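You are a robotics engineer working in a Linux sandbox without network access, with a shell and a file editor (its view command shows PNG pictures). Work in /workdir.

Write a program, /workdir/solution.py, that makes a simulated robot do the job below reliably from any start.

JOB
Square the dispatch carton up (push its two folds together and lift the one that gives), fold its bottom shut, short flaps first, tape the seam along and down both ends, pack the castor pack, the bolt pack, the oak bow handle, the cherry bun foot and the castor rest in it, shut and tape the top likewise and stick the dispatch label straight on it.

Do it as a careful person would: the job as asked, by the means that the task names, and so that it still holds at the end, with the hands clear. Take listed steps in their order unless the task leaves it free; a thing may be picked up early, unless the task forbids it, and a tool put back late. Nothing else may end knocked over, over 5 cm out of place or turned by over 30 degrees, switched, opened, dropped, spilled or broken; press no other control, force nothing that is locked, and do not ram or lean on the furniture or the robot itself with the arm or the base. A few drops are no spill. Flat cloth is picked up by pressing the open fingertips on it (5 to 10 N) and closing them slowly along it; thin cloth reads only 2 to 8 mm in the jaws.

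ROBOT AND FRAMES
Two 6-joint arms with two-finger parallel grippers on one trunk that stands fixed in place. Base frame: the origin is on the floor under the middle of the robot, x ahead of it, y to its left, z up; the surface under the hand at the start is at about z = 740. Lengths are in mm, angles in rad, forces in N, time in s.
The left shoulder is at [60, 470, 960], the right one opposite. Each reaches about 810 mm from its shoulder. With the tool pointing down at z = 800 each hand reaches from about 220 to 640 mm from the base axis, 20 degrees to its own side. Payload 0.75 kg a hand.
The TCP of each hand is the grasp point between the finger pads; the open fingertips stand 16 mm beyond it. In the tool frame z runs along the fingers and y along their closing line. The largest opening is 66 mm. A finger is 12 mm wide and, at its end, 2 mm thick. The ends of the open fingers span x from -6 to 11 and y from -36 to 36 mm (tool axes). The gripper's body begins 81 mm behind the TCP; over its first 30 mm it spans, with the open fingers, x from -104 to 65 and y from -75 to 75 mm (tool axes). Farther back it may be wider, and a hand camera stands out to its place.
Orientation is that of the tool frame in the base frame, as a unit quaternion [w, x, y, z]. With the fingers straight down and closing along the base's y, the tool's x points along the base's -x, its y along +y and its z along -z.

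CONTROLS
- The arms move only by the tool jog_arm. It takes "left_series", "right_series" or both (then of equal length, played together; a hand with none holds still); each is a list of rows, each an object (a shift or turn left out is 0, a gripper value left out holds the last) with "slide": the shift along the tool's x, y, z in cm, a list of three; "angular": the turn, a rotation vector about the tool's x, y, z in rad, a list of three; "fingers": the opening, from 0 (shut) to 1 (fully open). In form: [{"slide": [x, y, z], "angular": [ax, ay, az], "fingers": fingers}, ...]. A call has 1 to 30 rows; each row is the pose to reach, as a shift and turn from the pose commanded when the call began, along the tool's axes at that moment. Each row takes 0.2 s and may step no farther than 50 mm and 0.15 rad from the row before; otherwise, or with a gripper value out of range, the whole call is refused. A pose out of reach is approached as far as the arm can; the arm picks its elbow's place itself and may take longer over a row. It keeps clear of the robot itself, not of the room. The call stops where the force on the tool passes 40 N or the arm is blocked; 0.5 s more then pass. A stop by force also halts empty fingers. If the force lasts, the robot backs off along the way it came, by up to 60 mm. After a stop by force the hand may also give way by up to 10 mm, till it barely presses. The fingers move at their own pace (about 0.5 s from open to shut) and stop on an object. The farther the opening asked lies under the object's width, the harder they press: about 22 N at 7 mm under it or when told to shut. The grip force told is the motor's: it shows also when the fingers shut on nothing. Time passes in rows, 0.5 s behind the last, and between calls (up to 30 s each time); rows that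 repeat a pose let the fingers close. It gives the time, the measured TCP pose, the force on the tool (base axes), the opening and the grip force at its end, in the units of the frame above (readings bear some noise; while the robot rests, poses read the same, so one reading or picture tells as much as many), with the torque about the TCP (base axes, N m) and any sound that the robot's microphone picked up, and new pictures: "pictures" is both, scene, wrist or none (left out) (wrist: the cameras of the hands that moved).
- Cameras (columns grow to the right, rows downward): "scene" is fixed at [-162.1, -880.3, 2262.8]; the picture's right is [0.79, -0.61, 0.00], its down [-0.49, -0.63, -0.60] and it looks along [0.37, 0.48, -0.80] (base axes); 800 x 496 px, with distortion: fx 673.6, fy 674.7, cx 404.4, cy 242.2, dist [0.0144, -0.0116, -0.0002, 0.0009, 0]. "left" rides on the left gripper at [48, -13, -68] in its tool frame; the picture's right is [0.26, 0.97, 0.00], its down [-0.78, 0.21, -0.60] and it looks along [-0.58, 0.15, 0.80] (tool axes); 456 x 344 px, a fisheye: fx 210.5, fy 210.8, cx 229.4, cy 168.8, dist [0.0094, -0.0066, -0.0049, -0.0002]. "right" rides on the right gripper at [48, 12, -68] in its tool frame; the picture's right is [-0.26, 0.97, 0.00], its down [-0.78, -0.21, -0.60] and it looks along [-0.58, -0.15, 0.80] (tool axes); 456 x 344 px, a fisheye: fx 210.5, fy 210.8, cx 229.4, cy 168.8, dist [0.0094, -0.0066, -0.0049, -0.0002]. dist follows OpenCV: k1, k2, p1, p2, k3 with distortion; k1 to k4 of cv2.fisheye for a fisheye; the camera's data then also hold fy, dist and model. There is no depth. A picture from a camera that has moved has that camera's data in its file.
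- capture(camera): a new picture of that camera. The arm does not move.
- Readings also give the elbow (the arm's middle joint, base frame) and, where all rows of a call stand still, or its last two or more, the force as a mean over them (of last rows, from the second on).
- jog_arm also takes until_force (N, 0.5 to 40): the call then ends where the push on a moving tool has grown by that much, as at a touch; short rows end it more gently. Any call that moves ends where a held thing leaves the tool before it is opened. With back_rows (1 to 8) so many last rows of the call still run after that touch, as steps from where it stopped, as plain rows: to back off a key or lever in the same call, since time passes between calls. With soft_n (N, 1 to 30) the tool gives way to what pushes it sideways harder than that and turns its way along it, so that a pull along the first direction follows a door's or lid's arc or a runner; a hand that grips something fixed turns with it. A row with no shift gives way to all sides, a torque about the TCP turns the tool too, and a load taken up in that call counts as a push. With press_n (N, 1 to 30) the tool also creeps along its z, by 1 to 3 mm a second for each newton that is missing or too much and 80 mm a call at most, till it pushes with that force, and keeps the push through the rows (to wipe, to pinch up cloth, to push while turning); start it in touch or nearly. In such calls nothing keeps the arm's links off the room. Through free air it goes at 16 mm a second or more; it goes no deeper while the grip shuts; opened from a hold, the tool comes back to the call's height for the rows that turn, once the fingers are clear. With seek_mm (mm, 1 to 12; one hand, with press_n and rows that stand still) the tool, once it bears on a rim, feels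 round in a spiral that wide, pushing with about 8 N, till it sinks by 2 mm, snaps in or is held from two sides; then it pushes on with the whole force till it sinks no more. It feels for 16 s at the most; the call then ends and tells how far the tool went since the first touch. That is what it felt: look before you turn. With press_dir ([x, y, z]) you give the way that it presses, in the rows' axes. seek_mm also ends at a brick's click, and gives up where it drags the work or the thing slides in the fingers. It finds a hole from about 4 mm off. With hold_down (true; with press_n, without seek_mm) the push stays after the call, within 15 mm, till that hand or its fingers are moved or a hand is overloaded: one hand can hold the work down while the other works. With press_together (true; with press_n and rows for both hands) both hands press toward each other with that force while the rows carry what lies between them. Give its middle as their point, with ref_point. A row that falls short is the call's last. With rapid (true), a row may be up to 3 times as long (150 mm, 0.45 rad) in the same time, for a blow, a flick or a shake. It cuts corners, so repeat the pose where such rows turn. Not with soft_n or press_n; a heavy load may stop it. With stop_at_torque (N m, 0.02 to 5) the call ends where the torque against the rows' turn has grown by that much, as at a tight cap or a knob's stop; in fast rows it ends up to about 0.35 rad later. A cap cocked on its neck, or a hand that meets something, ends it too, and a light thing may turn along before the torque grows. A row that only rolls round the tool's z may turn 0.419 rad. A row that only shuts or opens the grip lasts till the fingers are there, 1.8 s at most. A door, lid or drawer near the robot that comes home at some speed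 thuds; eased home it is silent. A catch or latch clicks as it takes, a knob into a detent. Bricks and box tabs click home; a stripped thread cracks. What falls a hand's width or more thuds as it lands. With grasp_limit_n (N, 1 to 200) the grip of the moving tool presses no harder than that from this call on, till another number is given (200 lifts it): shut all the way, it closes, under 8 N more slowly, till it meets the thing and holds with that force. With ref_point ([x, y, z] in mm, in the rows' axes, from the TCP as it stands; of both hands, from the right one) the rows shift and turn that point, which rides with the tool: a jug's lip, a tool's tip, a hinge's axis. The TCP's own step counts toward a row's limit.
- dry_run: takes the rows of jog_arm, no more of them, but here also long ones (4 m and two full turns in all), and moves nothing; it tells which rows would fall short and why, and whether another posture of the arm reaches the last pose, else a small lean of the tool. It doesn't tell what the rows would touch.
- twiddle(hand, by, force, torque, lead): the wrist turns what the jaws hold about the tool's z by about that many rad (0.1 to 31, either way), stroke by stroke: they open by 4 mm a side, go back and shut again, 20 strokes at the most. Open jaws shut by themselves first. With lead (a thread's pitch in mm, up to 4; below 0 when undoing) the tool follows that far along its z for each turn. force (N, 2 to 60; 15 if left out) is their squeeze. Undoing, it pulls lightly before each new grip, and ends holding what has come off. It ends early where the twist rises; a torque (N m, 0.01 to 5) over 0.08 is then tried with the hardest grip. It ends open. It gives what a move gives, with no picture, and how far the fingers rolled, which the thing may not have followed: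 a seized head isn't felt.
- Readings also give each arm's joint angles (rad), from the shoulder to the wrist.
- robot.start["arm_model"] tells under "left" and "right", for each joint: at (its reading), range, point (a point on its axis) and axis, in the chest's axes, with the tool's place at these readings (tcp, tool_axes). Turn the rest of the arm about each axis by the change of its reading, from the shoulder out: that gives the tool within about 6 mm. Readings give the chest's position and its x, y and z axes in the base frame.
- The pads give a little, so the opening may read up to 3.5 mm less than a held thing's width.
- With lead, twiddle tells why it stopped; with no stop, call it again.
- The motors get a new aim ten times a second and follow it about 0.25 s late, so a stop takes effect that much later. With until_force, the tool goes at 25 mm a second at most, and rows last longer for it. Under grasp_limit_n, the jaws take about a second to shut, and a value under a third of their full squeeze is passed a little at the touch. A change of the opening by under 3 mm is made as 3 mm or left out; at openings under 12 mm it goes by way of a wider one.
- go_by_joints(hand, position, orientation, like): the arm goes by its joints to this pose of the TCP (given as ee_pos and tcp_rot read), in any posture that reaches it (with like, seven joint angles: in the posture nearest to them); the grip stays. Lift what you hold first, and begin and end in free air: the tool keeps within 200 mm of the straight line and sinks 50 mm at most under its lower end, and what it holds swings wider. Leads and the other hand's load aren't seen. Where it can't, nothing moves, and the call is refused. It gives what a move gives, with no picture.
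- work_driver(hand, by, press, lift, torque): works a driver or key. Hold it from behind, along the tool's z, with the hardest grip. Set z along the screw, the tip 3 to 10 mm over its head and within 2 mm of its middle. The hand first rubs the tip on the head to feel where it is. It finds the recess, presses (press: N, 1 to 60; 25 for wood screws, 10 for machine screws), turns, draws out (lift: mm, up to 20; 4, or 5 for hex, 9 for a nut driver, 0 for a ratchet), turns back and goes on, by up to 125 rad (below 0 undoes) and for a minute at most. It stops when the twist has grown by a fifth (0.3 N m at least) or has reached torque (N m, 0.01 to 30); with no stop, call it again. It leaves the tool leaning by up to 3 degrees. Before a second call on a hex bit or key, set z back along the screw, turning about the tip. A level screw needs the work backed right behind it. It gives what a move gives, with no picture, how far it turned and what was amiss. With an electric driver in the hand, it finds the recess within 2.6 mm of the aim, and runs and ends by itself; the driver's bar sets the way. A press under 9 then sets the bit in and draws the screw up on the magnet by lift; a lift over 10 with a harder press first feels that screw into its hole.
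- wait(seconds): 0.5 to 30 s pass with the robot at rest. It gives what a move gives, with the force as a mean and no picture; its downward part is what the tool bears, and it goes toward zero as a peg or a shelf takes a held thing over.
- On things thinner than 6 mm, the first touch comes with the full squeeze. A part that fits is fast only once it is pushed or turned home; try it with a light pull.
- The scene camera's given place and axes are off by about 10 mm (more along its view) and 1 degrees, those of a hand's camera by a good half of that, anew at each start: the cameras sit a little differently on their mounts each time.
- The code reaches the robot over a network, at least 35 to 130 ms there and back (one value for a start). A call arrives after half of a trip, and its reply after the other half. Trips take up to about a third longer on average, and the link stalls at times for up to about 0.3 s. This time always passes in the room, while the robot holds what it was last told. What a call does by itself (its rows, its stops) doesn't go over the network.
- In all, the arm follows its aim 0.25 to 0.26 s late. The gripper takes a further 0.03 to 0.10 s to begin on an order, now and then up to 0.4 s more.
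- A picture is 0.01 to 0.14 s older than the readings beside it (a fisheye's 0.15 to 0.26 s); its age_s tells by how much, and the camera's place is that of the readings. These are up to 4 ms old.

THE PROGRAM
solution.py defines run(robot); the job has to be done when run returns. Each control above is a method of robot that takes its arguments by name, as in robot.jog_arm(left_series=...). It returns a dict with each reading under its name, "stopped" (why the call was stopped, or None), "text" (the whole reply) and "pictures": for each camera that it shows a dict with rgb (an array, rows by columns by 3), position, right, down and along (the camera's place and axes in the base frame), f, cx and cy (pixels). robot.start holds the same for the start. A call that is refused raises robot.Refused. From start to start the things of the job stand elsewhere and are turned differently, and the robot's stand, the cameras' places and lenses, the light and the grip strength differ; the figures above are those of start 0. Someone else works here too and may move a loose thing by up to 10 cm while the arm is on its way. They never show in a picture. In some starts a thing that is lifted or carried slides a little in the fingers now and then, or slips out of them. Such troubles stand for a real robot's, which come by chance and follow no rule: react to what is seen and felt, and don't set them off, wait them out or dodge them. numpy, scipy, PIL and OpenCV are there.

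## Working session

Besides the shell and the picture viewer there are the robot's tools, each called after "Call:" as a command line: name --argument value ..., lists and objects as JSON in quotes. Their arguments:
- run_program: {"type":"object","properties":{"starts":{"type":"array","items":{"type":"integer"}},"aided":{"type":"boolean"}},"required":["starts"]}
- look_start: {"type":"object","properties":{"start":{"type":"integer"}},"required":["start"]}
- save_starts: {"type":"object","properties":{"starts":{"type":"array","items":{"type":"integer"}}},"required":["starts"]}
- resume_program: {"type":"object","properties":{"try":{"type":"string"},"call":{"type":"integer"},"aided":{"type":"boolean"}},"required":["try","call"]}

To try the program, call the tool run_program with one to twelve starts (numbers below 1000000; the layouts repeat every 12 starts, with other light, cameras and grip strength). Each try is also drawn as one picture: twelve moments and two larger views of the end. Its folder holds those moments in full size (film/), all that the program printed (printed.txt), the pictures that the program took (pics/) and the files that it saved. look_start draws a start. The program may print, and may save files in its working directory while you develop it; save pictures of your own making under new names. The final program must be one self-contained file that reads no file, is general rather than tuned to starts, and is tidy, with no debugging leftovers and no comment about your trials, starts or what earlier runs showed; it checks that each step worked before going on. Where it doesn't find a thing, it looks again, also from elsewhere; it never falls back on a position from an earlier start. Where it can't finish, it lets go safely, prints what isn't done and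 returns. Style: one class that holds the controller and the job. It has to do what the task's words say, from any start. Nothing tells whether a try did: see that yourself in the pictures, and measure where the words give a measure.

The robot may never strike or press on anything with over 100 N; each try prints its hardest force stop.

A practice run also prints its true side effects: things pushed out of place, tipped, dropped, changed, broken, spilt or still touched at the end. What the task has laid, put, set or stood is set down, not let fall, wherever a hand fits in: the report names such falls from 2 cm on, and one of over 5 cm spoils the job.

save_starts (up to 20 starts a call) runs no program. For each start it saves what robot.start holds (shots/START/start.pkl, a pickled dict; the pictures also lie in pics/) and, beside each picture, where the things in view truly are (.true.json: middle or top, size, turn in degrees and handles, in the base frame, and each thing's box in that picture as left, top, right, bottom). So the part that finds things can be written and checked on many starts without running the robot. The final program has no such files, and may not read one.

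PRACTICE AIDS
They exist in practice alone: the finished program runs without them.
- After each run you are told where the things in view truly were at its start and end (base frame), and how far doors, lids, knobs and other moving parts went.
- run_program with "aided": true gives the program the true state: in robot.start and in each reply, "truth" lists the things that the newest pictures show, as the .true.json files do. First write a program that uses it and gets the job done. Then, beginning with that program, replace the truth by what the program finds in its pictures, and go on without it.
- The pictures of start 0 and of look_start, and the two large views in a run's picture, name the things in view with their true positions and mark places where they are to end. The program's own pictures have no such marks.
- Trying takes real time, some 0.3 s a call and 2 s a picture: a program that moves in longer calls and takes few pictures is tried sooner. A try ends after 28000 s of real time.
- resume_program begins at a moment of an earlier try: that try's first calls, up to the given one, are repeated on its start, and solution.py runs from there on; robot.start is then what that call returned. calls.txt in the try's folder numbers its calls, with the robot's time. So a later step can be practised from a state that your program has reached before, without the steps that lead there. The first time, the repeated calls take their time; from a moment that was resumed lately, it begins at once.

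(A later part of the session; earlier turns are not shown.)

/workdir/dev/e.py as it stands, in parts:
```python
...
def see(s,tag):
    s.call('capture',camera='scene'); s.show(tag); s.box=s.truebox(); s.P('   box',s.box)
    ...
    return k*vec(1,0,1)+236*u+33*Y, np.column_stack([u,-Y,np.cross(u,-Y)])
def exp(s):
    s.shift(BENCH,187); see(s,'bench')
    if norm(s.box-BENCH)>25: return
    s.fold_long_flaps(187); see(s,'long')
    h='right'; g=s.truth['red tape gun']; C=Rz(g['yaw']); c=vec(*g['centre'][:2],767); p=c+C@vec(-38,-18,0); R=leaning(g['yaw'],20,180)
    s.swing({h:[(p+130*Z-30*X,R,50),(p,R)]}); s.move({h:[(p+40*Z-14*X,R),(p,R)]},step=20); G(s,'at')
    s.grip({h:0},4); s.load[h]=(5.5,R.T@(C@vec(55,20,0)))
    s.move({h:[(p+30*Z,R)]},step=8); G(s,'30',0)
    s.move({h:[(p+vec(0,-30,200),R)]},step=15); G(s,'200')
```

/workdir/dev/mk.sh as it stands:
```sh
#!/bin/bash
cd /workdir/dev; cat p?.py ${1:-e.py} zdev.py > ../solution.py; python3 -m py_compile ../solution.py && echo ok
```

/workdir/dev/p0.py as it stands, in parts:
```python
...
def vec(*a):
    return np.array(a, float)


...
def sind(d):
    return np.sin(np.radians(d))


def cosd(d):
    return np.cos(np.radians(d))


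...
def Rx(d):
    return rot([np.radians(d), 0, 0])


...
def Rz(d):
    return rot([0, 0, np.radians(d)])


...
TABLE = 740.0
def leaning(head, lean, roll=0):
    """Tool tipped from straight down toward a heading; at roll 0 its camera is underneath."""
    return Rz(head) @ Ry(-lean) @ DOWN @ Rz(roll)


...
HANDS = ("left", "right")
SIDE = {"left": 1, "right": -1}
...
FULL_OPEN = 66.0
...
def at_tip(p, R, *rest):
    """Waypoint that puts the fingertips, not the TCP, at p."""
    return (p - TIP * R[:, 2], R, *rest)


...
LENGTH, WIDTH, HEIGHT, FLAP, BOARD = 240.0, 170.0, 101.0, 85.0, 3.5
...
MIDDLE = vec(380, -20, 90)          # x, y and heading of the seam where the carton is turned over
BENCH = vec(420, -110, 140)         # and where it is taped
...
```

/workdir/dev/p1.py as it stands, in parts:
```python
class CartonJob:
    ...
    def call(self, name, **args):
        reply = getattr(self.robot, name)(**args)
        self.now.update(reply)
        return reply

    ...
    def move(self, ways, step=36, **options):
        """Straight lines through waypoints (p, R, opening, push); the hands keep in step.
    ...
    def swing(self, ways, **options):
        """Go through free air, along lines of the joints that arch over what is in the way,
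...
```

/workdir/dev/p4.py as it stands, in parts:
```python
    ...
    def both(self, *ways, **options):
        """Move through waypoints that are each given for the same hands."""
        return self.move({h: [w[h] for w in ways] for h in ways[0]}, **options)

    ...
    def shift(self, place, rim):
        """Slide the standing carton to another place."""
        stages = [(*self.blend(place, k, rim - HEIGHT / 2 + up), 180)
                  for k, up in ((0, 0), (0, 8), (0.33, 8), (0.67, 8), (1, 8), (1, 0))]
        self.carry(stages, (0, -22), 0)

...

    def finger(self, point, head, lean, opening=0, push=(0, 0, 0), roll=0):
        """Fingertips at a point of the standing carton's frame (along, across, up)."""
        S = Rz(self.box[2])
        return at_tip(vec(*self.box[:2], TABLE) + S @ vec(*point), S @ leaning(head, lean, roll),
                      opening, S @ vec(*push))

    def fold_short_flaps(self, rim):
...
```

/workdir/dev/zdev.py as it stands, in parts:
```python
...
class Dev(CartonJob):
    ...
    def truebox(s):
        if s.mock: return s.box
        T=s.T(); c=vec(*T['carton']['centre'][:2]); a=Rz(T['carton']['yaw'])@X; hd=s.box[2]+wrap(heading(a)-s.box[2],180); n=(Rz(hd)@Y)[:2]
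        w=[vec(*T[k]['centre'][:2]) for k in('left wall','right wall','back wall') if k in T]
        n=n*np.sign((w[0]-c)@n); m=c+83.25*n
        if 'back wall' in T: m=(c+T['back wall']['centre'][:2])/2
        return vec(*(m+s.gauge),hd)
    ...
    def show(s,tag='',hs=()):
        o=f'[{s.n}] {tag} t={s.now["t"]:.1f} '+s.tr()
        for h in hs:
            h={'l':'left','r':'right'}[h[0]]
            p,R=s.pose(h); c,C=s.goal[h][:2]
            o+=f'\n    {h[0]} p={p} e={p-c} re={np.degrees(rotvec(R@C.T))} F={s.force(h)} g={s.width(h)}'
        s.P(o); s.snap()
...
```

```bash
cd /workdir
python3 - <<'E'
p='dev/p4.py'; s=open(p).read()
a=s.index("    def finger(")
s=s[:a]+'''    def finger(self, point, R, opening=0, push=(0, 0, 0)):
        """Fingertips at a point of the standing carton's frame (along, across, up)."""
        S = Rz(self.box[2])
        return at_tip(vec(*self.box[:2], TABLE) + S @ vec(*point), S @ R, opening, S @ vec(*push))

    def crease_flaps(self, rim):
        """Fold the short flaps in and, while they are held down, the long ones over them."""
        def short(h, angle, across, opening, out=0, up=0, press=0):
            along = LENGTH / 2 - 42 * sind(angle) + 5 * cosd(angle) + out
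            high = rim - 4 + 42 * cosd(angle) + 8 * sind(angle) + up
            push = min(4, angle / 10) * vec(-SIDE[h] * cosd(angle), 0, -sind(angle)) - press * Z
            lean = np.interp(angle, [0, 90], [45, 40 if h == "left" else 28])
            return self.finger((SIDE[h] * along, across, high), leaning(90 + 90 * SIDE[h], lean), opening, push)

        def astride(inward, high, roll, opening, push, along=-78):
            """The outer finger of the right hand at a place across the near long flap."""
            closing = Rx(roll) @ -Y
            return self.finger(vec(along, WIDTH / 2 - inward, rim + 4 + high) + closing * opening / 2,
                               Rx(roll) @ leaning(0, 28), opening, (0, -push[0], -push[1]))

        def pivot(roll, opening):
            return astride(48 - opening * cosd(roll), -3 + opening * sind(roll), roll, opening, (0, 6))

        def far(angle, out=0, up=0, press=0):
            radius = np.interp(angle, [0, 90], [70, 52])
            point = (50, -WIDTH / 2 + radius * sind(angle) - 6 * cosd(angle) - out,
                     rim + radius * cosd(angle) + 8 * sind(angle) + up)
            push = min(4, angle / 10) * vec(0, cosd(angle), -sind(angle)) - press * Z
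            return self.finger(point, leaning(180, 35), 0, push)

        def shorts(angle, **how):
            return {"left": short("left", angle, -30, 20, **how),
                    "right": short("right", angle, WIDTH / 2 - 15, FULL_OPEN, **how)}

        ways = [shorts(0, out=35)] + [shorts(angle) for angle in range(0, 91, 10)]
        self.swing({h: [w[h] for w in ways] for h in HANDS})
        self.both(*ways[1:], step=15)
        self.move({"left": [shorts(92, press=8)["left"]], "right": [pivot(0, FULL_OPEN)]}, step=10)
        self.show('short', 'lr')
        self.move({"right": [pivot(roll, opening) for roll, opening in
                             ((15, 66), (30, 66), (40, 66), (40, 60), (40, 54), (40, 48), (40, 44))]}, step=15)
        self.show('pivot', 'lr')
        self.move({"right": [astride(30, 40, 30, 66, (2, 2)), astride(45, 38, 12, 66, (2, 3), -70)]}, step=15)
        self.show('55', 'r')
        self.move({"right": [astride(58, 20, -5, 66, (1, 4), -62), astride(60, 2, -22, 66, (0, 6), -60)]}, step=15)
        self.show('N', 'r')
        self.move({"right": [astride(60, 2, -22, opening, (0, 12), -60) for opening in (50, 35, 20, 5)]})
        self.move({"left": [short("left", 90, -30, 20, out=70, up=30, press=-4),
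                            short("left", 90, -105, 0, out=80, up=70, press=-4), far(0, 15)]})
        self.show('ready', 'r')
        self.move({"left": [far(angle) for angle in range(0, 91, 15)] + [far(92, press=4)]}, step=15)
        self.call("wait", seconds=8)
        self.show('F', 'lr')
        self.move({"left": [far(90, press=-4), far(50, 5, 15, -2), far(50, 20, 70, -2)],
                   "right": [astride(60, 2, -22, 5, (0, 0), -60), astride(50, 65, -22, 5, (0, 0), -60),
                             astride(30, 120, -22, 5, (0, 0), -80)]}, step=25)
'''
open(p,'w').write(s)
E
python3 - <<'E'
p='/workdir/dev/e.py'; s=open(p).read()
s=s[:s.index("def exp")]+'''def exp(s):
    s.crease_flaps(187); see(s,'creased')
'''
open(p,'w').write(s)
E
dev/mk.sh; python3 dev/mock.py runs/038_start6 40; grep mock /tmp/mock/log.txt | cut -c1-120; python3 -c "
import pickle; print(pickle.load(open('/workdir/runs/038_start6/snaps/40.pkl','rb'))[1]['box'])"
```

```text
ok
Traceback run:894 exp:831 crease_flaps:808 move:429 play:888 play:377 Trouble('the right arm cannot turn far enough at [352. -88. 947.]')
real 0 s, sim 103 s

  mock 41 l:[27, 12, 103, -129, -54, 90] m46 r:[29, -7, 126, -126, -50, 86] m49
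  mock 42 l:[38, 22, 91, -137, -48, 104] m38 r:[47, 7, 108, -154, -46, 122] m21
  mock 43 l:[38, 22, 91, -137, -48, 104] m38 r:[47, 8, 108, -154, -46, 122] m21
  mock 44 r:[35, 28, 83, -135, -87, 125] m18
  mock 45 r:[38, 20, 84, -149, -69, 122] m26
  mock 46 r:[49, 10, 104, -173, -31, 128] m2
[380. -20.  90.]
```

```bash
cd /workdir; python3 - <<'E'
p='dev/p4.py'; s=open(p).read()
s=s.replace("""        self.swing({h: [w[h] for w in ways] for h in HANDS})
        self.both(*ways[1:], step=15)
        self.move({"left": [shorts""","""        later = {"left": [far(0), far(90)], "right": [pivot(40, 44), astride(60, 2, -22, 66, (0, 0))]}
        self.swing({h: [w[h] for w in ways] + later[h] for h in HANDS})
        self.both(*ways[1:], step=15)
        self.move({"left": [shorts""")
open(p,'w').write(s)
E
sed -i 's/    s.crease_flaps(187); see/    see(s,"0"); s.crease_flaps(187); see/' dev/e.py
dev/mk.sh; python3 dev/mock.py runs/038_start6 40; grep mock /tmp/mock/log.txt | cut -c1-120
```

```text
ok
real 0 s, sim 121 s
  mock 42 l:[27, 12, 103, -129, -54, 90] m46 r:[29, -7, 126, 54, 50, -94] m52
  mock 43 l:[38, 22, 91, -137, -48, 104] m38 r:[47, 7, 108, 26, 46, -58] m63
  mock 44 l:[38, 22, 91, -137, -48, 104] m38 r:[47, 8, 108, 26, 46, -58] m62
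  mock 45 r:[35, 28, 83, 45, 87, -55] m39
  mock 46 r:[38, 20, 84, 31, 69, -58] m50
  mock 47 r:[49, 10, 104, 7, 31, -52] m60
  mock 48 r:[52, 8, 110, 4, 28, -46] m62
  mock 49 l:[37, 38, 50, -151, -72, 123] m24
  mock 50 l:[42, 27, 81, -147, -52, 116] m28
  mock 52 l:[40, 29, 56, -152, -73, 126] m23 r:[54, -5, 102, 1, 48, -42] m75
```

Call:
resume_program --try "038_start6" --call 40 --aided true

```text
start 6: the program ran to its end; ended at 126 s after 14 calls; force stops 0; side effects: none; picture: runs/042_start6/film.png
truly, at the start (base frame, mm): dispatch carton middle [490.0, 40.0, 742.0], turned -90.0 degrees; castor pack middle [709.0, 243.0, 757.0], turned -111.0 degrees; dispatch carton inside top [445.0, 40.0, 828.0], turned -90.0 degrees; bolt pack middle [554.0, 308.0, 755.0], turned 55.0 degrees; oak bow handle middle [440.0, 267.0, 755.0], turned -149.0 degrees; cherry bun foot middle [407.0, 397.0, 759.0], turned -148.0 degrees; castor rest middle [327.0, 278.0, 749.0], turned -41.0 degrees; dispatch label middle [575.0, -490.0, 815.0], turned -90.0 degrees; dispatch carton back bottom flap middle [396.0, -130.0, 752.0], turned to 0.0 degrees (shut 90.0, open 0.0); dispatch carton front bottom flap middle [396.0, 40.0, 742.0], turned to 0.0 degrees (shut 90.0, open 0.0); dispatch carton left bottom flap middle [400.0, 75.0, 749.0], turned to 0.0 degrees (shut 90.0, open 0.0); dispatch carton back wall middle [490.0, -130.0, 752.0], turned to 178.0 degrees (shut 90.0, open 0.0); dispatch carton left wall middle [490.0, 75.0, 749.0], turned to 2.0 degrees (shut 90.0, open 0.0); dispatch carton left top flap middle [580.0, 75.0, 749.0], turned to 0.0 degrees (shut 90.0, open 0.0); dispatch carton back top flap middle [584.0, -130.0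, 752.0], turned to 0.0 degrees (shut 90.0, open 0.0); dispatch carton front top flap middle [584.0, 40.0, 742.0], turned to 0.0 degrees (shut 90.0, open 0.0)
truly, at the end (base frame, mm): dispatch carton middle [332.0, -66.0, 876.0], turned -49.0 degrees; castor pack middle [709.0, 243.0, 757.0], turned -111.0 degrees; bolt pack middle [554.0, 308.0, 755.0], turned 55.0 degrees; oak bow handle middle [440.0, 267.0, 755.0], turned -149.0 degrees; cherry bun foot middle [407.0, 397.0, 759.0], turned -148.0 degrees; castor rest middle [327.0, 278.0, 749.0], turned -41.0 degrees; dispatch carton back bottom flap middle [495.0, -8.0, 970.0], turned to 1.3 degrees (shut 90.0, open 0.0); dispatch carton front bottom flap middle [333.0, -66.0, 970.0], turned to 1.0 degrees (shut 90.0, open 0.0); dispatch carton left bottom flap middle [336.0, 55.0, 966.0], turned to 0.8 degrees (shut 90.0, open 0.0); dispatch carton right bottom flap middle [493.0, -130.0, 966.0], turned to 0.3 degrees (shut 90.0, open 0.0); dispatch carton back wall middle [496.0, -8.0, 876.0], turned to 111.5 degrees (shut 90.0, open 0.0); dispatch carton left wall middle [335.0, 56.0, 876.0], turned to 68.5 degrees (shut 90.0, open 0.0); dispatch carton right wall middle [493.0, -130.0, 876.0], turned to 68.5 degrees (shut 90.0, open 0.0); dispatch carton back top flap middle [496.0, -8.0, 783.0], turned to -0.3 degrees (shut 90.0, open 0.0); dispatch carton front top flap middle [333.0, -65.0, 783.0], turned to 1.2 degrees (shut 90.0, open 0.0); dispatch carton left top flap middle [335.0, 56.0, 787.0], turned to 0.0 degrees (shut 90.0, open 0.0)
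truly, parts that move: dispatch carton back bottom flap turns from 90 (shut) to 0 (open) degrees: 0 at the start, -0.4 to 1.5 on the way, 1.3 at the end; dispatch carton front bottom flap turns from 90 (shut) to 0 (open) degrees: 0 at the start, -0.1 to 1 on the way, 1 at the end; dispatch carton left bottom flap turns from 90 (shut) to 0 (open) degrees: 0 at the start, 0 to 1.6 on the way, 0.8 at the end; dispatch carton back wall turns from 90 (shut) to 0 (open) degrees: 178 at the start, 86.3 to 178 on the way, 111.5 at the end; dispatch carton left wall turns from 90 (shut) to 0 (open) degrees: 2 at the start, 2 to 93.7 on the way, 68.5 at the end; dispatch carton left top flap turns from 90 (shut) to 0 (open) degrees: 0 at the start, 0 to 0 on the way, 0 at the end; dispatch carton back top flap turns from 90 (shut) to 0 (open) degrees: 0 at the start, -0.3 to 0.1 on the way, -0.3 at the end; dispatch carton front top flap turns from 90 (shut) to 0 (open) degrees: 0 at the start, -0.1 to 1.2 on the way, 1.2 at the end
```

```bash
cd /workdir; cat $(dev/L)/log.txt
```

```text
resumed 40 0.7
[41] 0 t=88.1 C[308, -20, 876] y-90 t90 a=87.9 
   box [394.5 -23.   90. ]
[45] short t=101.1 C[316, 22, 876] y-71 t90 a=41.4 rbo=3 
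    l p=[427.8  69.1 933.9] e=[ 3.3  4.  -7.9] re=[0.7 0.4 0.7] F=[1.2 0.7 6.4] g=20.1
    r p=[ 324.4 -110.3  934.7] e=[-0.1 -1.8 -7.4] re=[-0.8  0.3  0.1] F=[-0.2 -1.   1.8] g=66.0
[46] pivot t=104.1 C[321, 9, 876] y-61 t90 a=39.8 
    l p=[425.1  70.1 925.2] e=[  0.6   5.  -16.6] re=[1.7 0.9 0.2] F=[1.  0.3 1.6] g=20.1
    r p=[ 348.5 -110.9  946.5] e=[-1.2 -2.4 -6.4] re=[-1.1  0.2  0.2] F=[-3.1 -2.1  0. ] g=43.5
[47] 55 t=105.9 C[347, -36, 882] y-38 t93 a=41.5 
    r p=[ 397.2 -107.3  969.1] e=[ 7.5 -6.8 -6.8] re=[-0.7  0.4 -0.9] F=[ 3.   1.3 -0.5] g=65.6
[48] N t=107.8 C[368, -53, 876] y-25 t90 a=43.1 
    r p=[393.  -93.8 946.3] e=[ -1.8  -3.3 -12.2] re=[-1.3  1.7 -0.2] F=[2.8 2.5 0.4] g=65.6
[50] ready t=111.8 C[371, -77, 876] y-31 t90 a=61.4 
    r p=[361.8 -97.7 926.6] e=[ -4.7  -7.2 -20.5] re=[-2.3  2.1 -0.2] F=[ 1.8  1.1 -0.7] g=5.1
[52] F t=123.7 C[367, -84, 876] y-28 t90 a=45.8 
    l p=[427.9  37.9 937.3] e=[ 0.5  1.7 -9. ] re=[0.7 0.7 0. ] F=[0.2 1.7 7.2] g=0.0
    r p=[360.5 -98.1 926.6] e=[ -6.   -7.5 -20.4] re=[-2.3  2.1 -0.2] F=[1.3 1.  0.1] g=5.1
[54] creased t=125.8 C[332, -66, 876] y-49 t90 a=68.5 
   box [414. -37. 131.]
real 46 s, sim 126 s
```

```bash
cd /workdir; python3 - <<'E'
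p='dev/p4.py'; s=open(p).read()
s=s.replace("def short(h, angle, across, opening, out=0, up=0, press=0):","def short(h, angle, across=-26, opening=22, out=0, up=0, press=0):")
s=s.replace("""            along = LENGTH / 2 - 42 * sind(angle) + 5 * cosd(angle) + out
            high = rim - 4 + 42 * cosd(angle) + 8 * sind(angle) + up
            push = min(4, angle / 10) * vec""","""            radius = np.interp(angle, [0, 90], [58, 42])
            along = LENGTH / 2 - radius * sind(angle) + 5 * cosd(angle) + out
            high = rim - 4 + radius * cosd(angle) + 8 * sind(angle) + up
            push = min(3, angle / 14) * vec""")
a=s.index("        def shorts("); b=s.index("        self.show('short', 'lr')")
s=s[:a]+'''        later = {"left": [far(0), far(90)], "right": [pivot(40, 44), astride(60, 2, -22, 66, (0, 0))]}
        self.swing({h: [short(h, 0, out=35), short(h, 90)] + later[h] for h in HANDS})
        self.move({h: [short(h, angle) for angle in range(0, 91, 10)] + [short(h, 92, press=3)] for h in HANDS}, step=15)
        self.call("wait", seconds=3)
        self.show('first', 'lr')
        near = WIDTH / 2 - 15
        self.move({"left": [short("left", 92, press=9)],
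                   "right": [short("right", 60, press=-3), short("right", 40, out=45, up=40, press=-3),
                             short("right", 40, near, FULL_OPEN, 45, 40, -3),
                             short("right", 45, near, FULL_OPEN, press=-3)]}, step=25)
        self.show('again', 'lr')
        self.move({"right": [short("right", 70, near, FULL_OPEN), pivot(0, FULL_OPEN)]}, step=12)
'''+s[b:]
s=s.replace('short("left", 90, -30, 20, out=70, up=30, press=-4)','short("left", 90, out=70, up=30, press=-3)').replace("out=80, up=70, press=-4","out=80, up=70, press=-3")
open(p,'w').write(s)
E
dev/mk.sh; python3 dev/mock.py runs/038_start6 40; grep mock /tmp/mock/log.txt | cut -c1-120
```

```text
ok
real 0 s, sim 128 s
  mock 42 l:[27, 10, 102, -130, -56, 93] m45 r:[22, 7, 106, 50, 59, -92] m63
  mock 43 l:[38, 22, 92, -137, -48, 104] m38 r:[38, 20, 90, 27, 55, -65] m50
  mock 45 l:[38, 22, 92, -137, -48, 104] m38 r:[43, 1, 112, 37, 46, -69] m66
  mock 46 r:[47, 8, 108, 26, 46, -58] m62
  mock 47 r:[35, 28, 83, 45, 87, -55] m39
  mock 48 r:[38, 20, 84, 31, 69, -58] m50
  mock 49 r:[49, 10, 104, 7, 31, -52] m60
  mock 50 r:[52, 8, 110, 4, 28, -46] m62
  mock 51 l:[37, 38, 50, -151, -72, 123] m24
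  mock 52 l:[42, 27, 81, -147, -52, 116] m28
  mock 54 l:[40, 29, 56, -152, -73, 126] m23 r:[54, -5, 102, 1, 48, -42] m75
```

Call:
resume_program --try "038_start6" --call 40 --aided true

```text
start 6: the program ran to its end; ended at 131 s after 15 calls; force stops 0; side effects: spares carton left bottom is still touched; spares carton front bottom is still touched; spares carton right bottom is still touched; picture: runs/043_start6/film.png
truly, at the start (base frame, mm): dispatch carton middle [490.0, 40.0, 742.0], turned -90.0 degrees; castor pack middle [709.0, 243.0, 757.0], turned -111.0 degrees; dispatch carton inside top [445.0, 40.0, 828.0], turned -90.0 degrees; bolt pack middle [554.0, 308.0, 755.0], turned 55.0 degrees; oak bow handle middle [440.0, 267.0, 755.0], turned -149.0 degrees; cherry bun foot middle [407.0, 397.0, 759.0], turned -148.0 degrees; castor rest middle [327.0, 278.0, 749.0], turned -41.0 degrees; dispatch label middle [575.0, -490.0, 815.0], turned -90.0 degrees; dispatch carton back bottom flap middle [396.0, -130.0, 752.0], turned to 0.0 degrees (shut 90.0, open 0.0); dispatch carton front bottom flap middle [396.0, 40.0, 742.0], turned to 0.0 degrees (shut 90.0, open 0.0); dispatch carton left bottom flap middle [400.0, 75.0, 749.0], turned to 0.0 degrees (shut 90.0, open 0.0); dispatch carton back wall middle [490.0, -130.0, 752.0], turned to 178.0 degrees (shut 90.0, open 0.0); dispatch carton left wall middle [490.0, 75.0, 749.0], turned to 2.0 degrees (shut 90.0, open 0.0); dispatch carton left top flap middle [580.0, 75.0, 749.0], turned to 0.0 degrees (shut 90.0, open 0.0); dispatch carton back top flap middle [584.0, -130.0, 752.0], turned to 0.0 degrees (shut 90.0, open 0.0); dispatch carton front top flap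 middle [584.0, 40.0, 742.0], turned to 0.0 degrees (shut 90.0, open 0.0)
truly, at the end (base frame, mm): dispatch carton middle [361.0, -55.0, 967.0], turned -94.0 degrees; castor pack middle [709.0, 243.0, 757.0], turned -111.0 degrees; dispatch carton inside top [444.0, -40.0, 1016.0], turned -94.0 degrees; bolt pack middle [554.0, 308.0, 755.0], turned 55.0 degrees; oak bow handle middle [440.0, 267.0, 755.0], turned -149.0 degrees; cherry bun foot middle [407.0, 397.0, 759.0], turned -148.0 degrees; castor rest middle [327.0, 278.0, 749.0], turned -41.0 degrees; dispatch carton left bottom flap middle [450.0, 51.0, 1005.0], turned to 58.7 degrees (shut 90.0, open 0.0); dispatch carton back bottom flap middle [528.0, -16.0, 1066.0], turned to -1.3 degrees (shut 90.0, open 0.0); dispatch carton right bottom flap middle [436.0, -106.0, 1073.0], turned to 54.1 degrees (shut 90.0, open 0.0); dispatch carton front bottom flap middle [345.0, -19.0, 1052.0], turned to -12.2 degrees (shut 90.0, open 0.0); dispatch carton right wall middle [441.0, -166.0, 1020.0], turned to 92.8 degrees (shut 90.0, open 0.0); dispatch carton left wall middle [455.0, 59.0, 927.0], turned to 92.8 degrees (shut 90.0, open 0.0); dispatch carton back wall middle [535.0, -52.0, 980.0], turned to 87.2 degrees (shut 90.0, open 0.0); dispatch carton right top flap middle [448.0, -200.0, 937.0], turned to 0.1 degrees (shut 90.0, open 0.0); dispatch carton front top flap middle [369.0, -91.0, 881.0], turned to 0.3 degrees (shut 90.0, open 0.0)
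truly, parts that move: dispatch carton back bottom flap turns from 90 (shut) to 0 (open) degrees: 0 at the start, -1.3 to 2 on the way, -1.3 at the end; dispatch carton front bottom flap turns from 90 (shut) to 0 (open) degrees: 0 at the start, -14.8 to 20.7 on the way, -12.2 at the end; dispatch carton left bottom flap turns from 90 (shut) to 0 (open) degrees: 0 at the start, 0 to 119.2 on the way, 58.7 at the end; dispatch carton back wall turns from 90 (shut) to 0 (open) degrees: 178 at the start, 87.1 to 178 on the way, 87.2 at the end; dispatch carton left wall turns from 90 (shut) to 0 (open) degrees: 2 at the start, 2 to 92.9 on the way, 92.8 at the end; dispatch carton left top flap turns from 90 (shut) to 0 (open) degrees: 0 at the start, 0 to 0 on the way, -0 at the end; dispatch carton back top flap turns from 90 (shut) to 0 (open) degrees: 0 at the start, -1.2 to 8.2 on the way, 6.8 at the end; dispatch carton front top flap turns from 90 (shut) to 0 (open) degrees: 0 at the start, -1.6 to 0.3 on the way, 0.3 at the end
```

```bash
cd /workdir; cat $(dev/L)/log.txt
```

```text
resumed 40 0.7
[41] 0 t=88.1 C[308, -20, 876] y-90 t90 a=87.9 
   box [394.5 -23.   90. ]
[44] first t=101.6 C[301, -22, 876] y-90 t90 a=87.8 lbo=95 rbo=89 
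    l p=[421.1  64.  938.8] e=[ 0.6 -1.1 -2.9] re=[-0.1  0.1  0.2] F=[ 2.8 -2.2  5.6] g=21.8
    r p=[ 421.7 -104.4  944.6] e=[1.2 3.9 1. ] re=[ 0.4 -0.5  0.1] F=[-2.  -0.5  6.9] g=21.8
[45] again t=104.7 C[303, -19, 879] y-91 t90 a=89.3 lbo=114 rbo=50 
    l p=[414.4  65.6 925.3] e=[ -6.1   0.4 -16.5] re=[ 1.3  1.1 -0.7] F=[-0.4 -2.   3.8] g=22.1
    r p=[ 322.5 -116.5  979.5] e=[-2.   4.2  2.6] re=[0.5 0.2 0.1] F=[-1.  -1.7 -1.5] g=66.0
[46] short t=106.1 C[304, -14, 876] y-91 t90 a=88.5 lbo=113 rbo=90 
    l p=[414.3  65.6 924.5] e=[ -6.2   0.4 -17.3] re=[ 1.4  1.  -0.6] F=[ 0.6 -1.6  3.9] g=22.1
    r p=[ 324.3 -104.4  942.8] e=[-0.2  4.1  0.7] re=[ 0.5 -0.6  0.2] F=[-1.9 -2.   7.3] g=66.0
[47] pivot t=109.1 C[324, -19, 876] y-89 t90 a=87.7 bat=8 fbo=21 lbo=114 rbo=87 
    l p=[414.9  66.9 923.9] e=[ -5.6   1.7 -17.9] re=[ 1.5  1.1 -0.6] F=[ 0.  -1.2  3.1] g=22.1
    r p=[ 343.1 -104.5  955.2] e=[-6.6  4.   2.2] re=[0.3 0.1 1.5] F=[-6.1 -2.4  8.4] g=41.5
[48] 55 t=111.0 C[344, -31, 876] y-83 t90 a=87.7 bat=7 fbo=10 lbo=119 rbo=90 
    r p=[ 390.1 -104.5  970.1] e=[ 0.4 -4.  -5.9] re=[-0.9  0.6  0.3] F=[0.9 0.7 1.6] g=66.0
[49] N t=112.8 C[360, -18, 876] y-79 t90 a=87.7 fbo=6 lbo=111 rbo=62 
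    r p=[392.9 -93.7 948.3] e=[ -1.9  -3.2 -10.1] re=[-1.   1.  -0.3] F=[1.8 2.1 0.7] g=66.0
  >> 51 stopped in row 1 (right hand): the held thing left the tool; the commanded pose is now the measured one
[51] ready t=115.8 C[368, -8, 876] y-84 t86 a=91.3 fbo=-13 lbo=114 rbo=89 
    r p=[363.7 -95.2 940.4] e=[-2.8 -4.7 -6.6] re=[-0.8  0.6  0.2] F=[-0.3 -1.   3.8] g=5.1
[53] F t=128.8 C[375, -5, 875] y-86 t80 a=89 fbo=-7 lbo=101 rbo=72 
    l p=[420.6  35.7 929.6] e=[ -6.7  -0.5 -16.7] re=[ 1.2  1.3 -0.7] F=[-0.3 -1.5  2.1] g=0.0
    r p=[362.4 -93.7 941. ] e=[-4.1 -3.2 -6. ] re=[-0.8  0.2  0.4] F=[0.6 1.7 1.4] g=4.8
[55] creased t=130.9 C[362, -55, 967] y-94 t85 a=92.8 fbo=-12 lbo=59 rbo=54 
   box [448.5 -53.5  86. ]
real 48 s, sim 131 s
```

```bash
cd /workdir
python3 - <<'E'
p='dev/p4.py'; s=open(p).read()
a=s.index("    def crease_flaps(")
s=s[:a]+'''    def fold_short_flaps(self, rim, seconds):
        """Take both short flaps well past level, so that they spring back to it."""
        def at(angle, out=0, up=0, force=1):
            radius = np.interp(angle, [0, 90, 130], [58, 44, 38])
            along = LENGTH / 2 - radius * sind(angle) + 5 * cosd(angle) - np.interp(angle, [90, 130], [0, 6]) + out
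            high = rim - 4 + radius * cosd(angle) + 8 * sind(angle) + up
            push = force * min(3.5, angle / 14)
            lean = np.interp(angle, [0, 90, 130], [45, 38, 30])
            return {h: self.finger((SIDE[h] * along, 0, high), leaning(90 + 90 * SIDE[h], lean), 30,
                                   (-SIDE[h] * push * cosd(angle), 0, -push * sind(angle))) for h in HANDS}

        ways = [at(0, 35)] + [at(angle) for angle in range(0, 131, 10)]
        self.swing({h: [w[h] for w in ways] for h in HANDS})
        self.both(*ways[1:], step=15)
        for k in range(2):
            self.call("wait", seconds=seconds)
            self.show('130', 'lr')
            self.both(at(110, force=0.5), at(90, 0, 10, 0), at(90, 20, 35, 0), step=25)
            self.call("wait", seconds=2)
            self.show('rest')
            if not k: self.both(at(90), at(110), at(130), step=15)
        self.both(at(90, 90, 110, 0))

    def fold_long_flaps(self, rim):
        """Fold both long flaps at once; the left hand ends astride the seam and keeps them down."""
        def at(h, angle, out=0, up=0, press=0, roll=0, opening=0):
            radius = np.interp(angle, [0, 90], [70, 50])
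            across = WIDTH / 2 - radius * sind(angle) + 6 * cosd(angle) + out
            high = rim + radius * cosd(angle) + 8 * sind(angle) + up
            push = min(3.5, angle / 12) * vec(0, SIDE[h] * cosd(angle), -sind(angle)) - press * Z
            if h == "right":
                return self.finger((0, across, high - 4 * sind(angle)), leaning(-90, 40, 90), 0, push)
            return self.finger(vec(8, -across, high) + Rx(roll) @ Y * opening / 2,
                               Rx(roll) @ leaning(180, 33), opening, push)

        self.swing({h: [at(h, 0, 25, 10), at(h, 45), at(h, 90)] for h in HANDS})
        self.move({h: [at(h, angle) for angle in range(0, 46, 15)] for h in HANDS}, step=15)
        self.show('45', 'lr')
        self.move({h: [at(h, angle) for angle in range(60, 91, 15)] + [at(h, 90, press=4)] for h in HANDS}, step=15)
        self.show('long', 'lr')
        self.move({"left": [at("left", 90, press=4, roll=12)]
                   + [at("left", 90, press=4, roll=12, opening=g) for g in (22, 44, 66)],
                   "right": [at("right", 90, press=4)]}, step=15)
        self.move({"left": [at("left", 90, press=12, opening=66)]}, step=10)
        self.move({"right": [at("right", 90, 0, 15, -3.5), at("right", 90, 80, 80, -3.5)]})
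        self.show('astride', 'l')
'''
open(p,'w').write(s)
p='/workdir/dev/e.py'; s=open(p).read()
s=s[:s.index("def exp")]+'''def exp(s):
    s.box=vec(393,-23,90); s.fold_short_flaps(187,6); see(s,'short')
    if not s.mock and s.truth['left bottom flap']['now']<82: return
    s.shift(BENCH,187); see(s,'bench')
    s.fold_long_flaps(187); see(s,'long')
'''
open(p,'w').write(s)
p='/workdir/dev/zdev.py'; s=open(p).read()
s=s.replace("m=c+83.25*n","m=c+87*n")
open(p,'w').write(s)
E
dev/mk.sh; python3 dev/mock.py runs/038_start6 40; grep mock /tmp/mock/log.txt | cut -c1-120
```

```text
ok
real 0 s, sim 145 s
  mock 41 l:[28, 8, 104, -130, -54, 93] m45 r:[22, 5, 109, -130, -58, 87] m45
  mock 42 l:[42, 24, 90, -151, -49, 116] m24 r:[38, 19, 98, -148, -49, 110] m27
  mock 44 l:[38, 16, 92, -142, -52, 110] m33 r:[33, 11, 99, -140, -54, 103] m35
  mock 46 l:[42, 24, 90, -151, -49, 116] m24 r:[38, 19, 98, -148, -49, 110] m27
  mock 48 l:[38, 16, 92, -142, -52, 110] m33 r:[33, 11, 99, -140, -54, 103] m35
  mock 50 l:[30, 6, 92, -144, -65, 110] m31 r:[24, 2, 97, -143, -68, 104] m32
  mock 52 l:[20, 22, 120, -79, -71, 38] m34 r:[13, 21, 123, -85, -76, 37] m29
  mock 53 l:[22, 31, 118, -75, -72, 30] m33 r:[15, 30, 122, -81, -76, 29] m29
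  mock 54 l:[25, 32, 116, -72, -70, 31] m35 r:[18, 30, 120, -78, -74, 29] m31
  mock 55 l:[57, 29, 119, -16, -51, 8] m41 r:[9, 53, 68, -103, -95, 58] m10
  mock 56 l:[57, 31, 119, -16, -52, 8] m39 r:[9, 54, 68, -103, -95, 57] m10
  mock 57 l:[59, 21, 126, -15, -49, 8] m49 r:[6, 54, 59, -103, -99, 65] m6
  mock 60 l:[50, 38, 46, -6, 63, 12] m29 r:[40, -17, 125, 12, 33, 72] m53
  mock 61 l:[58, 43, 43, -11, 62, 20] m26 r:[42, -2, 116, 11, 26, 74] m62
  mock 62 l:[59, 44, 49, -12, 56, 23] m26 r:[42, 4, 118, 15, 19, 70] m60
  mock 63 l:[58, 44, 49, 0, 52, 22] m26 r:[42, 4, 118, 15, 19, 70] m60
  mock 64 l:[62, 48, 41, -14, 60, 26] m22
  mock 65 r:[40, -17, 124, 11, 34, 73] m54
```

Call:
resume_program --try "038_start6" --call 40 --aided true

```text
start 6: the program ran to its end; ended at 121 s after 11 calls; force stops 0; side effects: none; picture: runs/044_start6/film.png
truly, at the start (base frame, mm): dispatch carton middle [490.0, 40.0, 742.0], turned -90.0 degrees; castor pack middle [709.0, 243.0, 757.0], turned -111.0 degrees; dispatch carton inside top [445.0, 40.0, 828.0], turned -90.0 degrees; bolt pack middle [554.0, 308.0, 755.0], turned 55.0 degrees; oak bow handle middle [440.0, 267.0, 755.0], turned -149.0 degrees; cherry bun foot middle [407.0, 397.0, 759.0], turned -148.0 degrees; castor rest middle [327.0, 278.0, 749.0], turned -41.0 degrees; dispatch label middle [575.0, -490.0, 815.0], turned -90.0 degrees; dispatch carton back bottom flap middle [396.0, -130.0, 752.0], turned to 0.0 degrees (shut 90.0, open 0.0); dispatch carton front bottom flap middle [396.0, 40.0, 742.0], turned to 0.0 degrees (shut 90.0, open 0.0); dispatch carton left bottom flap middle [400.0, 75.0, 749.0], turned to 0.0 degrees (shut 90.0, open 0.0); dispatch carton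 back wall middle [490.0, -130.0, 752.0], turned to 178.0 degrees (shut 90.0, open 0.0); dispatch carton left wall middle [490.0, 75.0, 749.0], turned to 2.0 degrees (shut 90.0, open 0.0); dispatch carton left top flap middle [580.0, 75.0, 749.0], turned to 0.0 degrees (shut 90.0, open 0.0); dispatch carton back top flap middle [584.0, -130.0, 752.0], turned to 0.0 degrees (shut 90.0, open 0.0); dispatch carton front top flap middle [584.0, 40.0, 742.0], turned to 0.0 degrees (shut 90.0, open 0.0)
truly, at the end (base frame, mm): dispatch carton middle [303.0, -25.0, 876.0], turned -90.0 degrees; castor pack middle [709.0, 243.0, 757.0], turned -111.0 degrees; dispatch carton inside top [390.0, -24.0, 921.0], turned -90.0 degrees; bolt pack middle [554.0, 308.0, 755.0], turned 55.0 degrees; oak bow handle middle [440.0, 267.0, 755.0], turned -149.0 degrees; cherry bun foot middle [407.0, 397.0, 759.0], turned -148.0 degrees; castor rest middle [327.0, 278.0, 749.0], turned -41.0 degrees; dispatch carton right bottom flap middle [392.0, -108.0, 935.0], turned to 74.7 degrees (shut 90.0, open 0.0); dispatch carton left bottom flap middle [388.0, 53.0, 936.0], turned to 73.0 degrees (shut 90.0, open 0.0); dispatch carton left wall middle [389.0, 95.0, 876.0], turned to 87.8 degrees (shut 90.0, open 0.0); dispatch carton right wall middle [391.0, -149.0, 876.0], turned to 87.8 degrees (shut 90.0, open 0.0); dispatch carton back bottom flap middle [477.0, -30.0, 970.0], turned to 0.2 degrees (shut 90.0, open 0.0); dispatch carton front bottom flap middle [303.0, -25.0, 970.0], turned to 0.5 degrees (shut 90.0, open 0.0); dispatch carton back wall middle [477.0, -30.0, 876.0], turned to 92.2 degrees (shut 90.0, open 0.0); dispatch carton left top flap middle [389.0, 95.0, 787.0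], turned to -0.0 degrees (shut 90.0, open 0.0); dispatch carton right top flap middle [391.0, -149.0, 787.0], turned to 0.2 degrees (shut 90.0, open 0.0)
truly, parts that move: dispatch carton back bottom flap turns from 90 (shut) to 0 (open) degrees: 0 at the start, -0.4 to 0.5 on the way, 0.2 at the end; dispatch carton front bottom flap turns from 90 (shut) to 0 (open) degrees: 0 at the start, 0 to 0.6 on the way, 0.5 at the end; dispatch carton left bottom flap turns from 90 (shut) to 0 (open) degrees: 0 at the start, 0 to 123 on the way, 73 at the end; dispatch carton back wall turns from 90 (shut) to 0 (open) degrees: 178 at the start, 92.1 to 178 on the way, 92.2 at the end; dispatch carton left wall turns from 90 (shut) to 0 (open) degrees: 2 at the start, 2 to 87.9 on the way, 87.8 at the end; dispatch carton left top flap turns from 90 (shut) to 0 (open) degrees: 0 at the start, 0 to 0 on the way, -0 at the end; dispatch carton back top flap turns from 90 (shut) to 0 (open) degrees: 0 at the start, 0 to 0.6 on the way, 0.6 at the end; dispatch carton front top flap turns from 90 (shut) to 0 (open) degrees: 0 at the start, 0 to 0 on the way, 0 at the end
```

```bash
cd /workdir; cat $(dev/L)/log.txt
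```

```text
resumed 40 0.7
[43] 130 t=103.4 C[309, -23, 876] y-90 t90 a=87.9 lbo=97 rbo=123 
    l p=[404.2  64.9 938.3] e=[11.2 -1.7 19.7] re=[-2.  -1.9  1.3] F=[-2.   2.7 15. ] g=30.3
    r p=[ 395.2 -111.3  920.6] e=[2.2 1.3 2. ] re=[ 0.3 -0.2 -0.4] F=[-0.8  0.2  2.6] g=29.9
[45] rest t=107.4 C[301, -25, 876] y-89 t90 a=87.9 lbo=57 rbo=73 
[47] 130 t=115.7 C[304, -25, 876] y-89 t90 a=87.5 lbo=123 rbo=124 
    l p=[398.9  67.7 922.8] e=[5.9 1.1 4.3] re=[-0.5 -0.3  0.9] F=[-1.3  1.5  5.3] g=29.9
    r p=[ 393.7 -112.2  919.4] e=[0.7 0.5 0.8] re=[0.1 0.1 0. ] F=[-1.   0.9  3.1] g=29.9
[49] rest t=119.7 C[303, -25, 876] y-90 t90 a=87.8 lbo=73 rbo=75 
[51] short t=120.9 C[303, -25, 876] y-90 t90 a=87.8 lbo=73 rbo=75 
   box [390.  -27.5  90. ]
real 32 s, sim 121 s
```

```bash
cd /workdir; python3 - <<'E'
p='dev/p4.py'; s=open(p).read()
a=s.index("        def at(angle, out=0, up=0, force=1):"); b=s.index("    def fold_long_flaps")
s=s[:a]+'''        def at(angle, out=0, up=0, force=1):
            radius = np.interp(angle, [0, 90], [60, 48])
            along = LENGTH / 2 - radius * sind(angle) + 6 * cosd(angle) + out
            high = rim - 4 + radius * cosd(angle) + 6 * sind(angle) + up
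            push = force * min(3.5, angle / 14)
            lean = np.interp(angle, [0, 90, 140], [42, 32, 15])
            return {h: self.finger((SIDE[h] * along, 0, high), leaning(90 + 90 * SIDE[h], lean, 135 * SIDE[h]), 0,
                                   (-SIDE[h] * push * cosd(angle), 0, -push * sind(angle))) for h in HANDS}

        ways = [at(0, 35)] + [at(angle) for angle in range(0, 141, 10)]
        self.swing({h: [w[h] for w in ways] for h in HANDS})
        self.both(*ways[1:], step=15)
        self.call("wait", seconds=seconds)
        self.show('140', 'lr')
        self.both(at(115, force=0.5), at(90, 0, 10, 0), at(90, 20, 35, 0), at(90, 90, 110, 0), step=25)

'''+s[b:]
open(p,'w').write(s)
E
dev/mk.sh; python3 dev/mock.py runs/038_start6 40; grep mock /tmp/mock/log.txt | cut -c1-120 | head -4
```

```text
ok
real 0 s, sim 137 s
  mock 41 l:[29, 8, 102, -135, -55, -38] m40 r:[23, 4, 107, -134, -59, -43] m41
  mock 42 l:[47, 30, 79, -168, -61, -3] m7 r:[43, 24, 89, -167, -58, -8] m8
  mock 44 l:[33, 8, 88, -151, -69, -19] m23 r:[27, 3, 93, -150, -70, -25] m25
  mock 46 l:[20, 22, 120, -79, -71, 38] m34 r:[13, 21, 123, -85, -76, 37] m29
```

```bash
cd /workdir; sed -i 's/lean, 135 \* SIDE\[h\]), 0,/lean, -135 * SIDE[h]), 0,/' dev/p4.py; dev/mk.sh; python3 dev/mock.py runs/038_start6 40; grep mock /tmp/mock/log.txt | cut -c1-120 | head -4
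```

```text
ok
real 0 s, sim 132 s
  mock 41 l:[29, 8, 102, 45, 55, 52] m62 r:[23, 4, 107, 46, 59, 47] m66
  mock 42 l:[47, 30, 79, 12, 61, 87] m41 r:[43, 24, 89, 13, 58, 82] m46
  mock 44 l:[33, 8, 88, 29, 69, 71] m57 r:[27, 3, 93, 30, 70, 65] m56
  mock 46 l:[20, 22, 120, 101, 71, 38] m48 r:[13, 21, 123, 95, 76, 37] m49
```

Call:
resume_program --try "038_start6" --call 40 --aided true

```text
start 6: the program ran to its end; ended at 107 s after 5 calls; force stops 0; side effects: none; picture: runs/045_start6/film.png
truly, at the start (base frame, mm): dispatch carton middle [490.0, 40.0, 742.0], turned -90.0 degrees; castor pack middle [709.0, 243.0, 757.0], turned -111.0 degrees; dispatch carton inside top [445.0, 40.0, 828.0], turned -90.0 degrees; bolt pack middle [554.0, 308.0, 755.0], turned 55.0 degrees; oak bow handle middle [440.0, 267.0, 755.0], turned -149.0 degrees; cherry bun foot middle [407.0, 397.0, 759.0], turned -148.0 degrees; castor rest middle [327.0, 278.0, 749.0], turned -41.0 degrees; dispatch label middle [575.0, -490.0, 815.0], turned -90.0 degrees; dispatch carton back bottom flap middle [396.0, -130.0, 752.0], turned to 0.0 degrees (shut 90.0, open 0.0); dispatch carton front bottom flap middle [396.0, 40.0, 742.0], turned to 0.0 degrees (shut 90.0, open 0.0); dispatch carton left bottom flap middle [400.0, 75.0, 749.0], turned to 0.0 degrees (shut 90.0, open 0.0); dispatch carton back wall middle [490.0, -130.0, 752.0], turned to 178.0 degrees (shut 90.0, open 0.0); dispatch carton left wall middle [490.0, 75.0, 749.0], turned to 2.0 degrees (shut 90.0, open 0.0); dispatch carton left top flap middle [580.0, 75.0, 749.0], turned to 0.0 degrees (shut 90.0, open 0.0); dispatch carton back top flap middle [584.0, -130.0, 752.0],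 turned to 0.0 degrees (shut 90.0, open 0.0); dispatch carton front top flap middle [584.0, 40.0, 742.0], turned to 0.0 degrees (shut 90.0, open 0.0)
truly, at the end (base frame, mm): dispatch carton middle [305.0, -23.0, 876.0], turned -90.0 degrees; castor pack middle [709.0, 243.0, 757.0], turned -111.0 degrees; dispatch carton inside top [392.0, -22.0, 921.0], turned -90.0 degrees; bolt pack middle [554.0, 308.0, 755.0], turned 55.0 degrees; oak bow handle middle [440.0, 267.0, 755.0], turned -149.0 degrees; cherry bun foot middle [407.0, 397.0, 759.0], turned -148.0 degrees; castor rest middle [327.0, 278.0, 749.0], turned -41.0 degrees; dispatch label middle [575.0, -490.0, 815.0], turned -90.0 degrees; dispatch carton left bottom flap middle [390.0, 54.0, 931.0], turned to 79.5 degrees (shut 90.0, open 0.0); dispatch carton right bottom flap middle [393.0, -104.0, 930.0], turned to 81.0 degrees (shut 90.0, open 0.0); dispatch carton left wall middle [391.0, 97.0, 876.0], turned to 87.9 degrees (shut 90.0, open 0.0); dispatch carton right wall middle [392.0, -147.0, 876.0], turned to 87.9 degrees (shut 90.0, open 0.0); dispatch carton back bottom flap middle [478.0, -28.0, 970.0], turned to 0.0 degrees (shut 90.0, open 0.0); dispatch carton front bottom flap middle [305.0, -23.0, 970.0], turned to 0.6 degrees (shut 90.0, open 0.0); dispatch carton back wall middle [478.0, -28.0, 876.0], turned to 92.1 degrees (shut 90.0, open 0.0); dispatch carton left top flap middle [391.0, 97.0, 787.0], turned to -0.0 degrees (shut 90.0, open 0.0)
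truly, parts that move: dispatch carton back bottom flap turns from 90 (shut) to 0 (open) degrees: 0 at the start, 0 to 0 on the way, 0 at the end; dispatch carton front bottom flap turns from 90 (shut) to 0 (open) degrees: 0 at the start, 0 to 0.6 on the way, 0.6 at the end; dispatch carton left bottom flap turns from 90 (shut) to 0 (open) degrees: 0 at the start, 0 to 133.3 on the way, 79.5 at the end; dispatch carton back wall turns from 90 (shut) to 0 (open) degrees: 178 at the start, 92.1 to 178 on the way, 92.1 at the end; dispatch carton left wall turns from 90 (shut) to 0 (open) degrees: 2 at the start, 2 to 87.9 on the way, 87.9 at the end; dispatch carton left top flap turns from 90 (shut) to 0 (open) degrees: 0 at the start, 0 to 0 on the way, -0 at the end; dispatch carton back top flap turns from 90 (shut) to 0 (open) degrees: 0 at the start, 0 to 0 on the way, 0 at the end; dispatch carton front top flap turns from 90 (shut) to 0 (open) degrees: 0 at the start, 0 to 0 on the way, 0 at the end
```

```bash
cd /workdir; cat $(dev/L)/log.txt
```

```text
resumed 40 0.7
[43] 140 t=104.2 C[304, -23, 876] y-90 t90 a=87.9 lbo=133 rbo=136 
    l p=[395.   65.1 908. ] e=[ 2.  -0.6  2.5] re=[ 0.  -0.5  0.2] F=[-1.7  0.7  4.1] g=0.0
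    r p=[ 395.3 -111.5  907. ] e=[2.3 0.2 1.5] re=[-0.  -0.2  0.1] F=[-0.9 -0.2  2.2] g=0.0
[45] short t=107.1 C[305, -23, 876] y-90 t90 a=87.9 lbo=80 rbo=81 
   box [391.5 -25.5  90. ]
real 20 s, sim 107 s
```

```bash
cd /workdir; python3 - <<'E'
p='dev/p4.py'; s=open(p).read()
s=s.replace("def fold_short_flaps(self, rim, seconds):","def fold_short_flaps(self, rim, seconds, far=140, first=0):")
s=s.replace("[0, 90, 140], [42, 32, 15]","[0, 90, 140, 160], [42, 32, 15, 3]")
s=s.replace("ways = [at(0, 35)] + [at(angle) for angle in range(0, 141, 10)]","ways = [at(first, 35, first / 2)] + [at(angle) for angle in range(first, far + 1, 10)]")
open(p,'w').write(s)
p='/workdir/dev/e.py'; s=open(p).read()
s=s[:s.index("def exp")]+'''def exp(s):
    s.box=vec(393,-23,90)
    s.fold_short_flaps(187,25,140,70); see(s,'short'); s.box=vec(393,-23,90)
    s.fold_short_flaps(187,4,160,70); see(s,'short'); s.call('wait',seconds=15); s.show('later')
    if not s.mock and s.truth['left bottom flap']['now']<82: return
    s.shift(BENCH,187); see(s,'bench')
    s.fold_long_flaps(187); see(s,'long')
'''
open(p,'w').write(s)
E
dev/mk.sh; python3 dev/mock.py runs/045_start6 45
```

```text
ok
real 1 s, sim 192 s
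```

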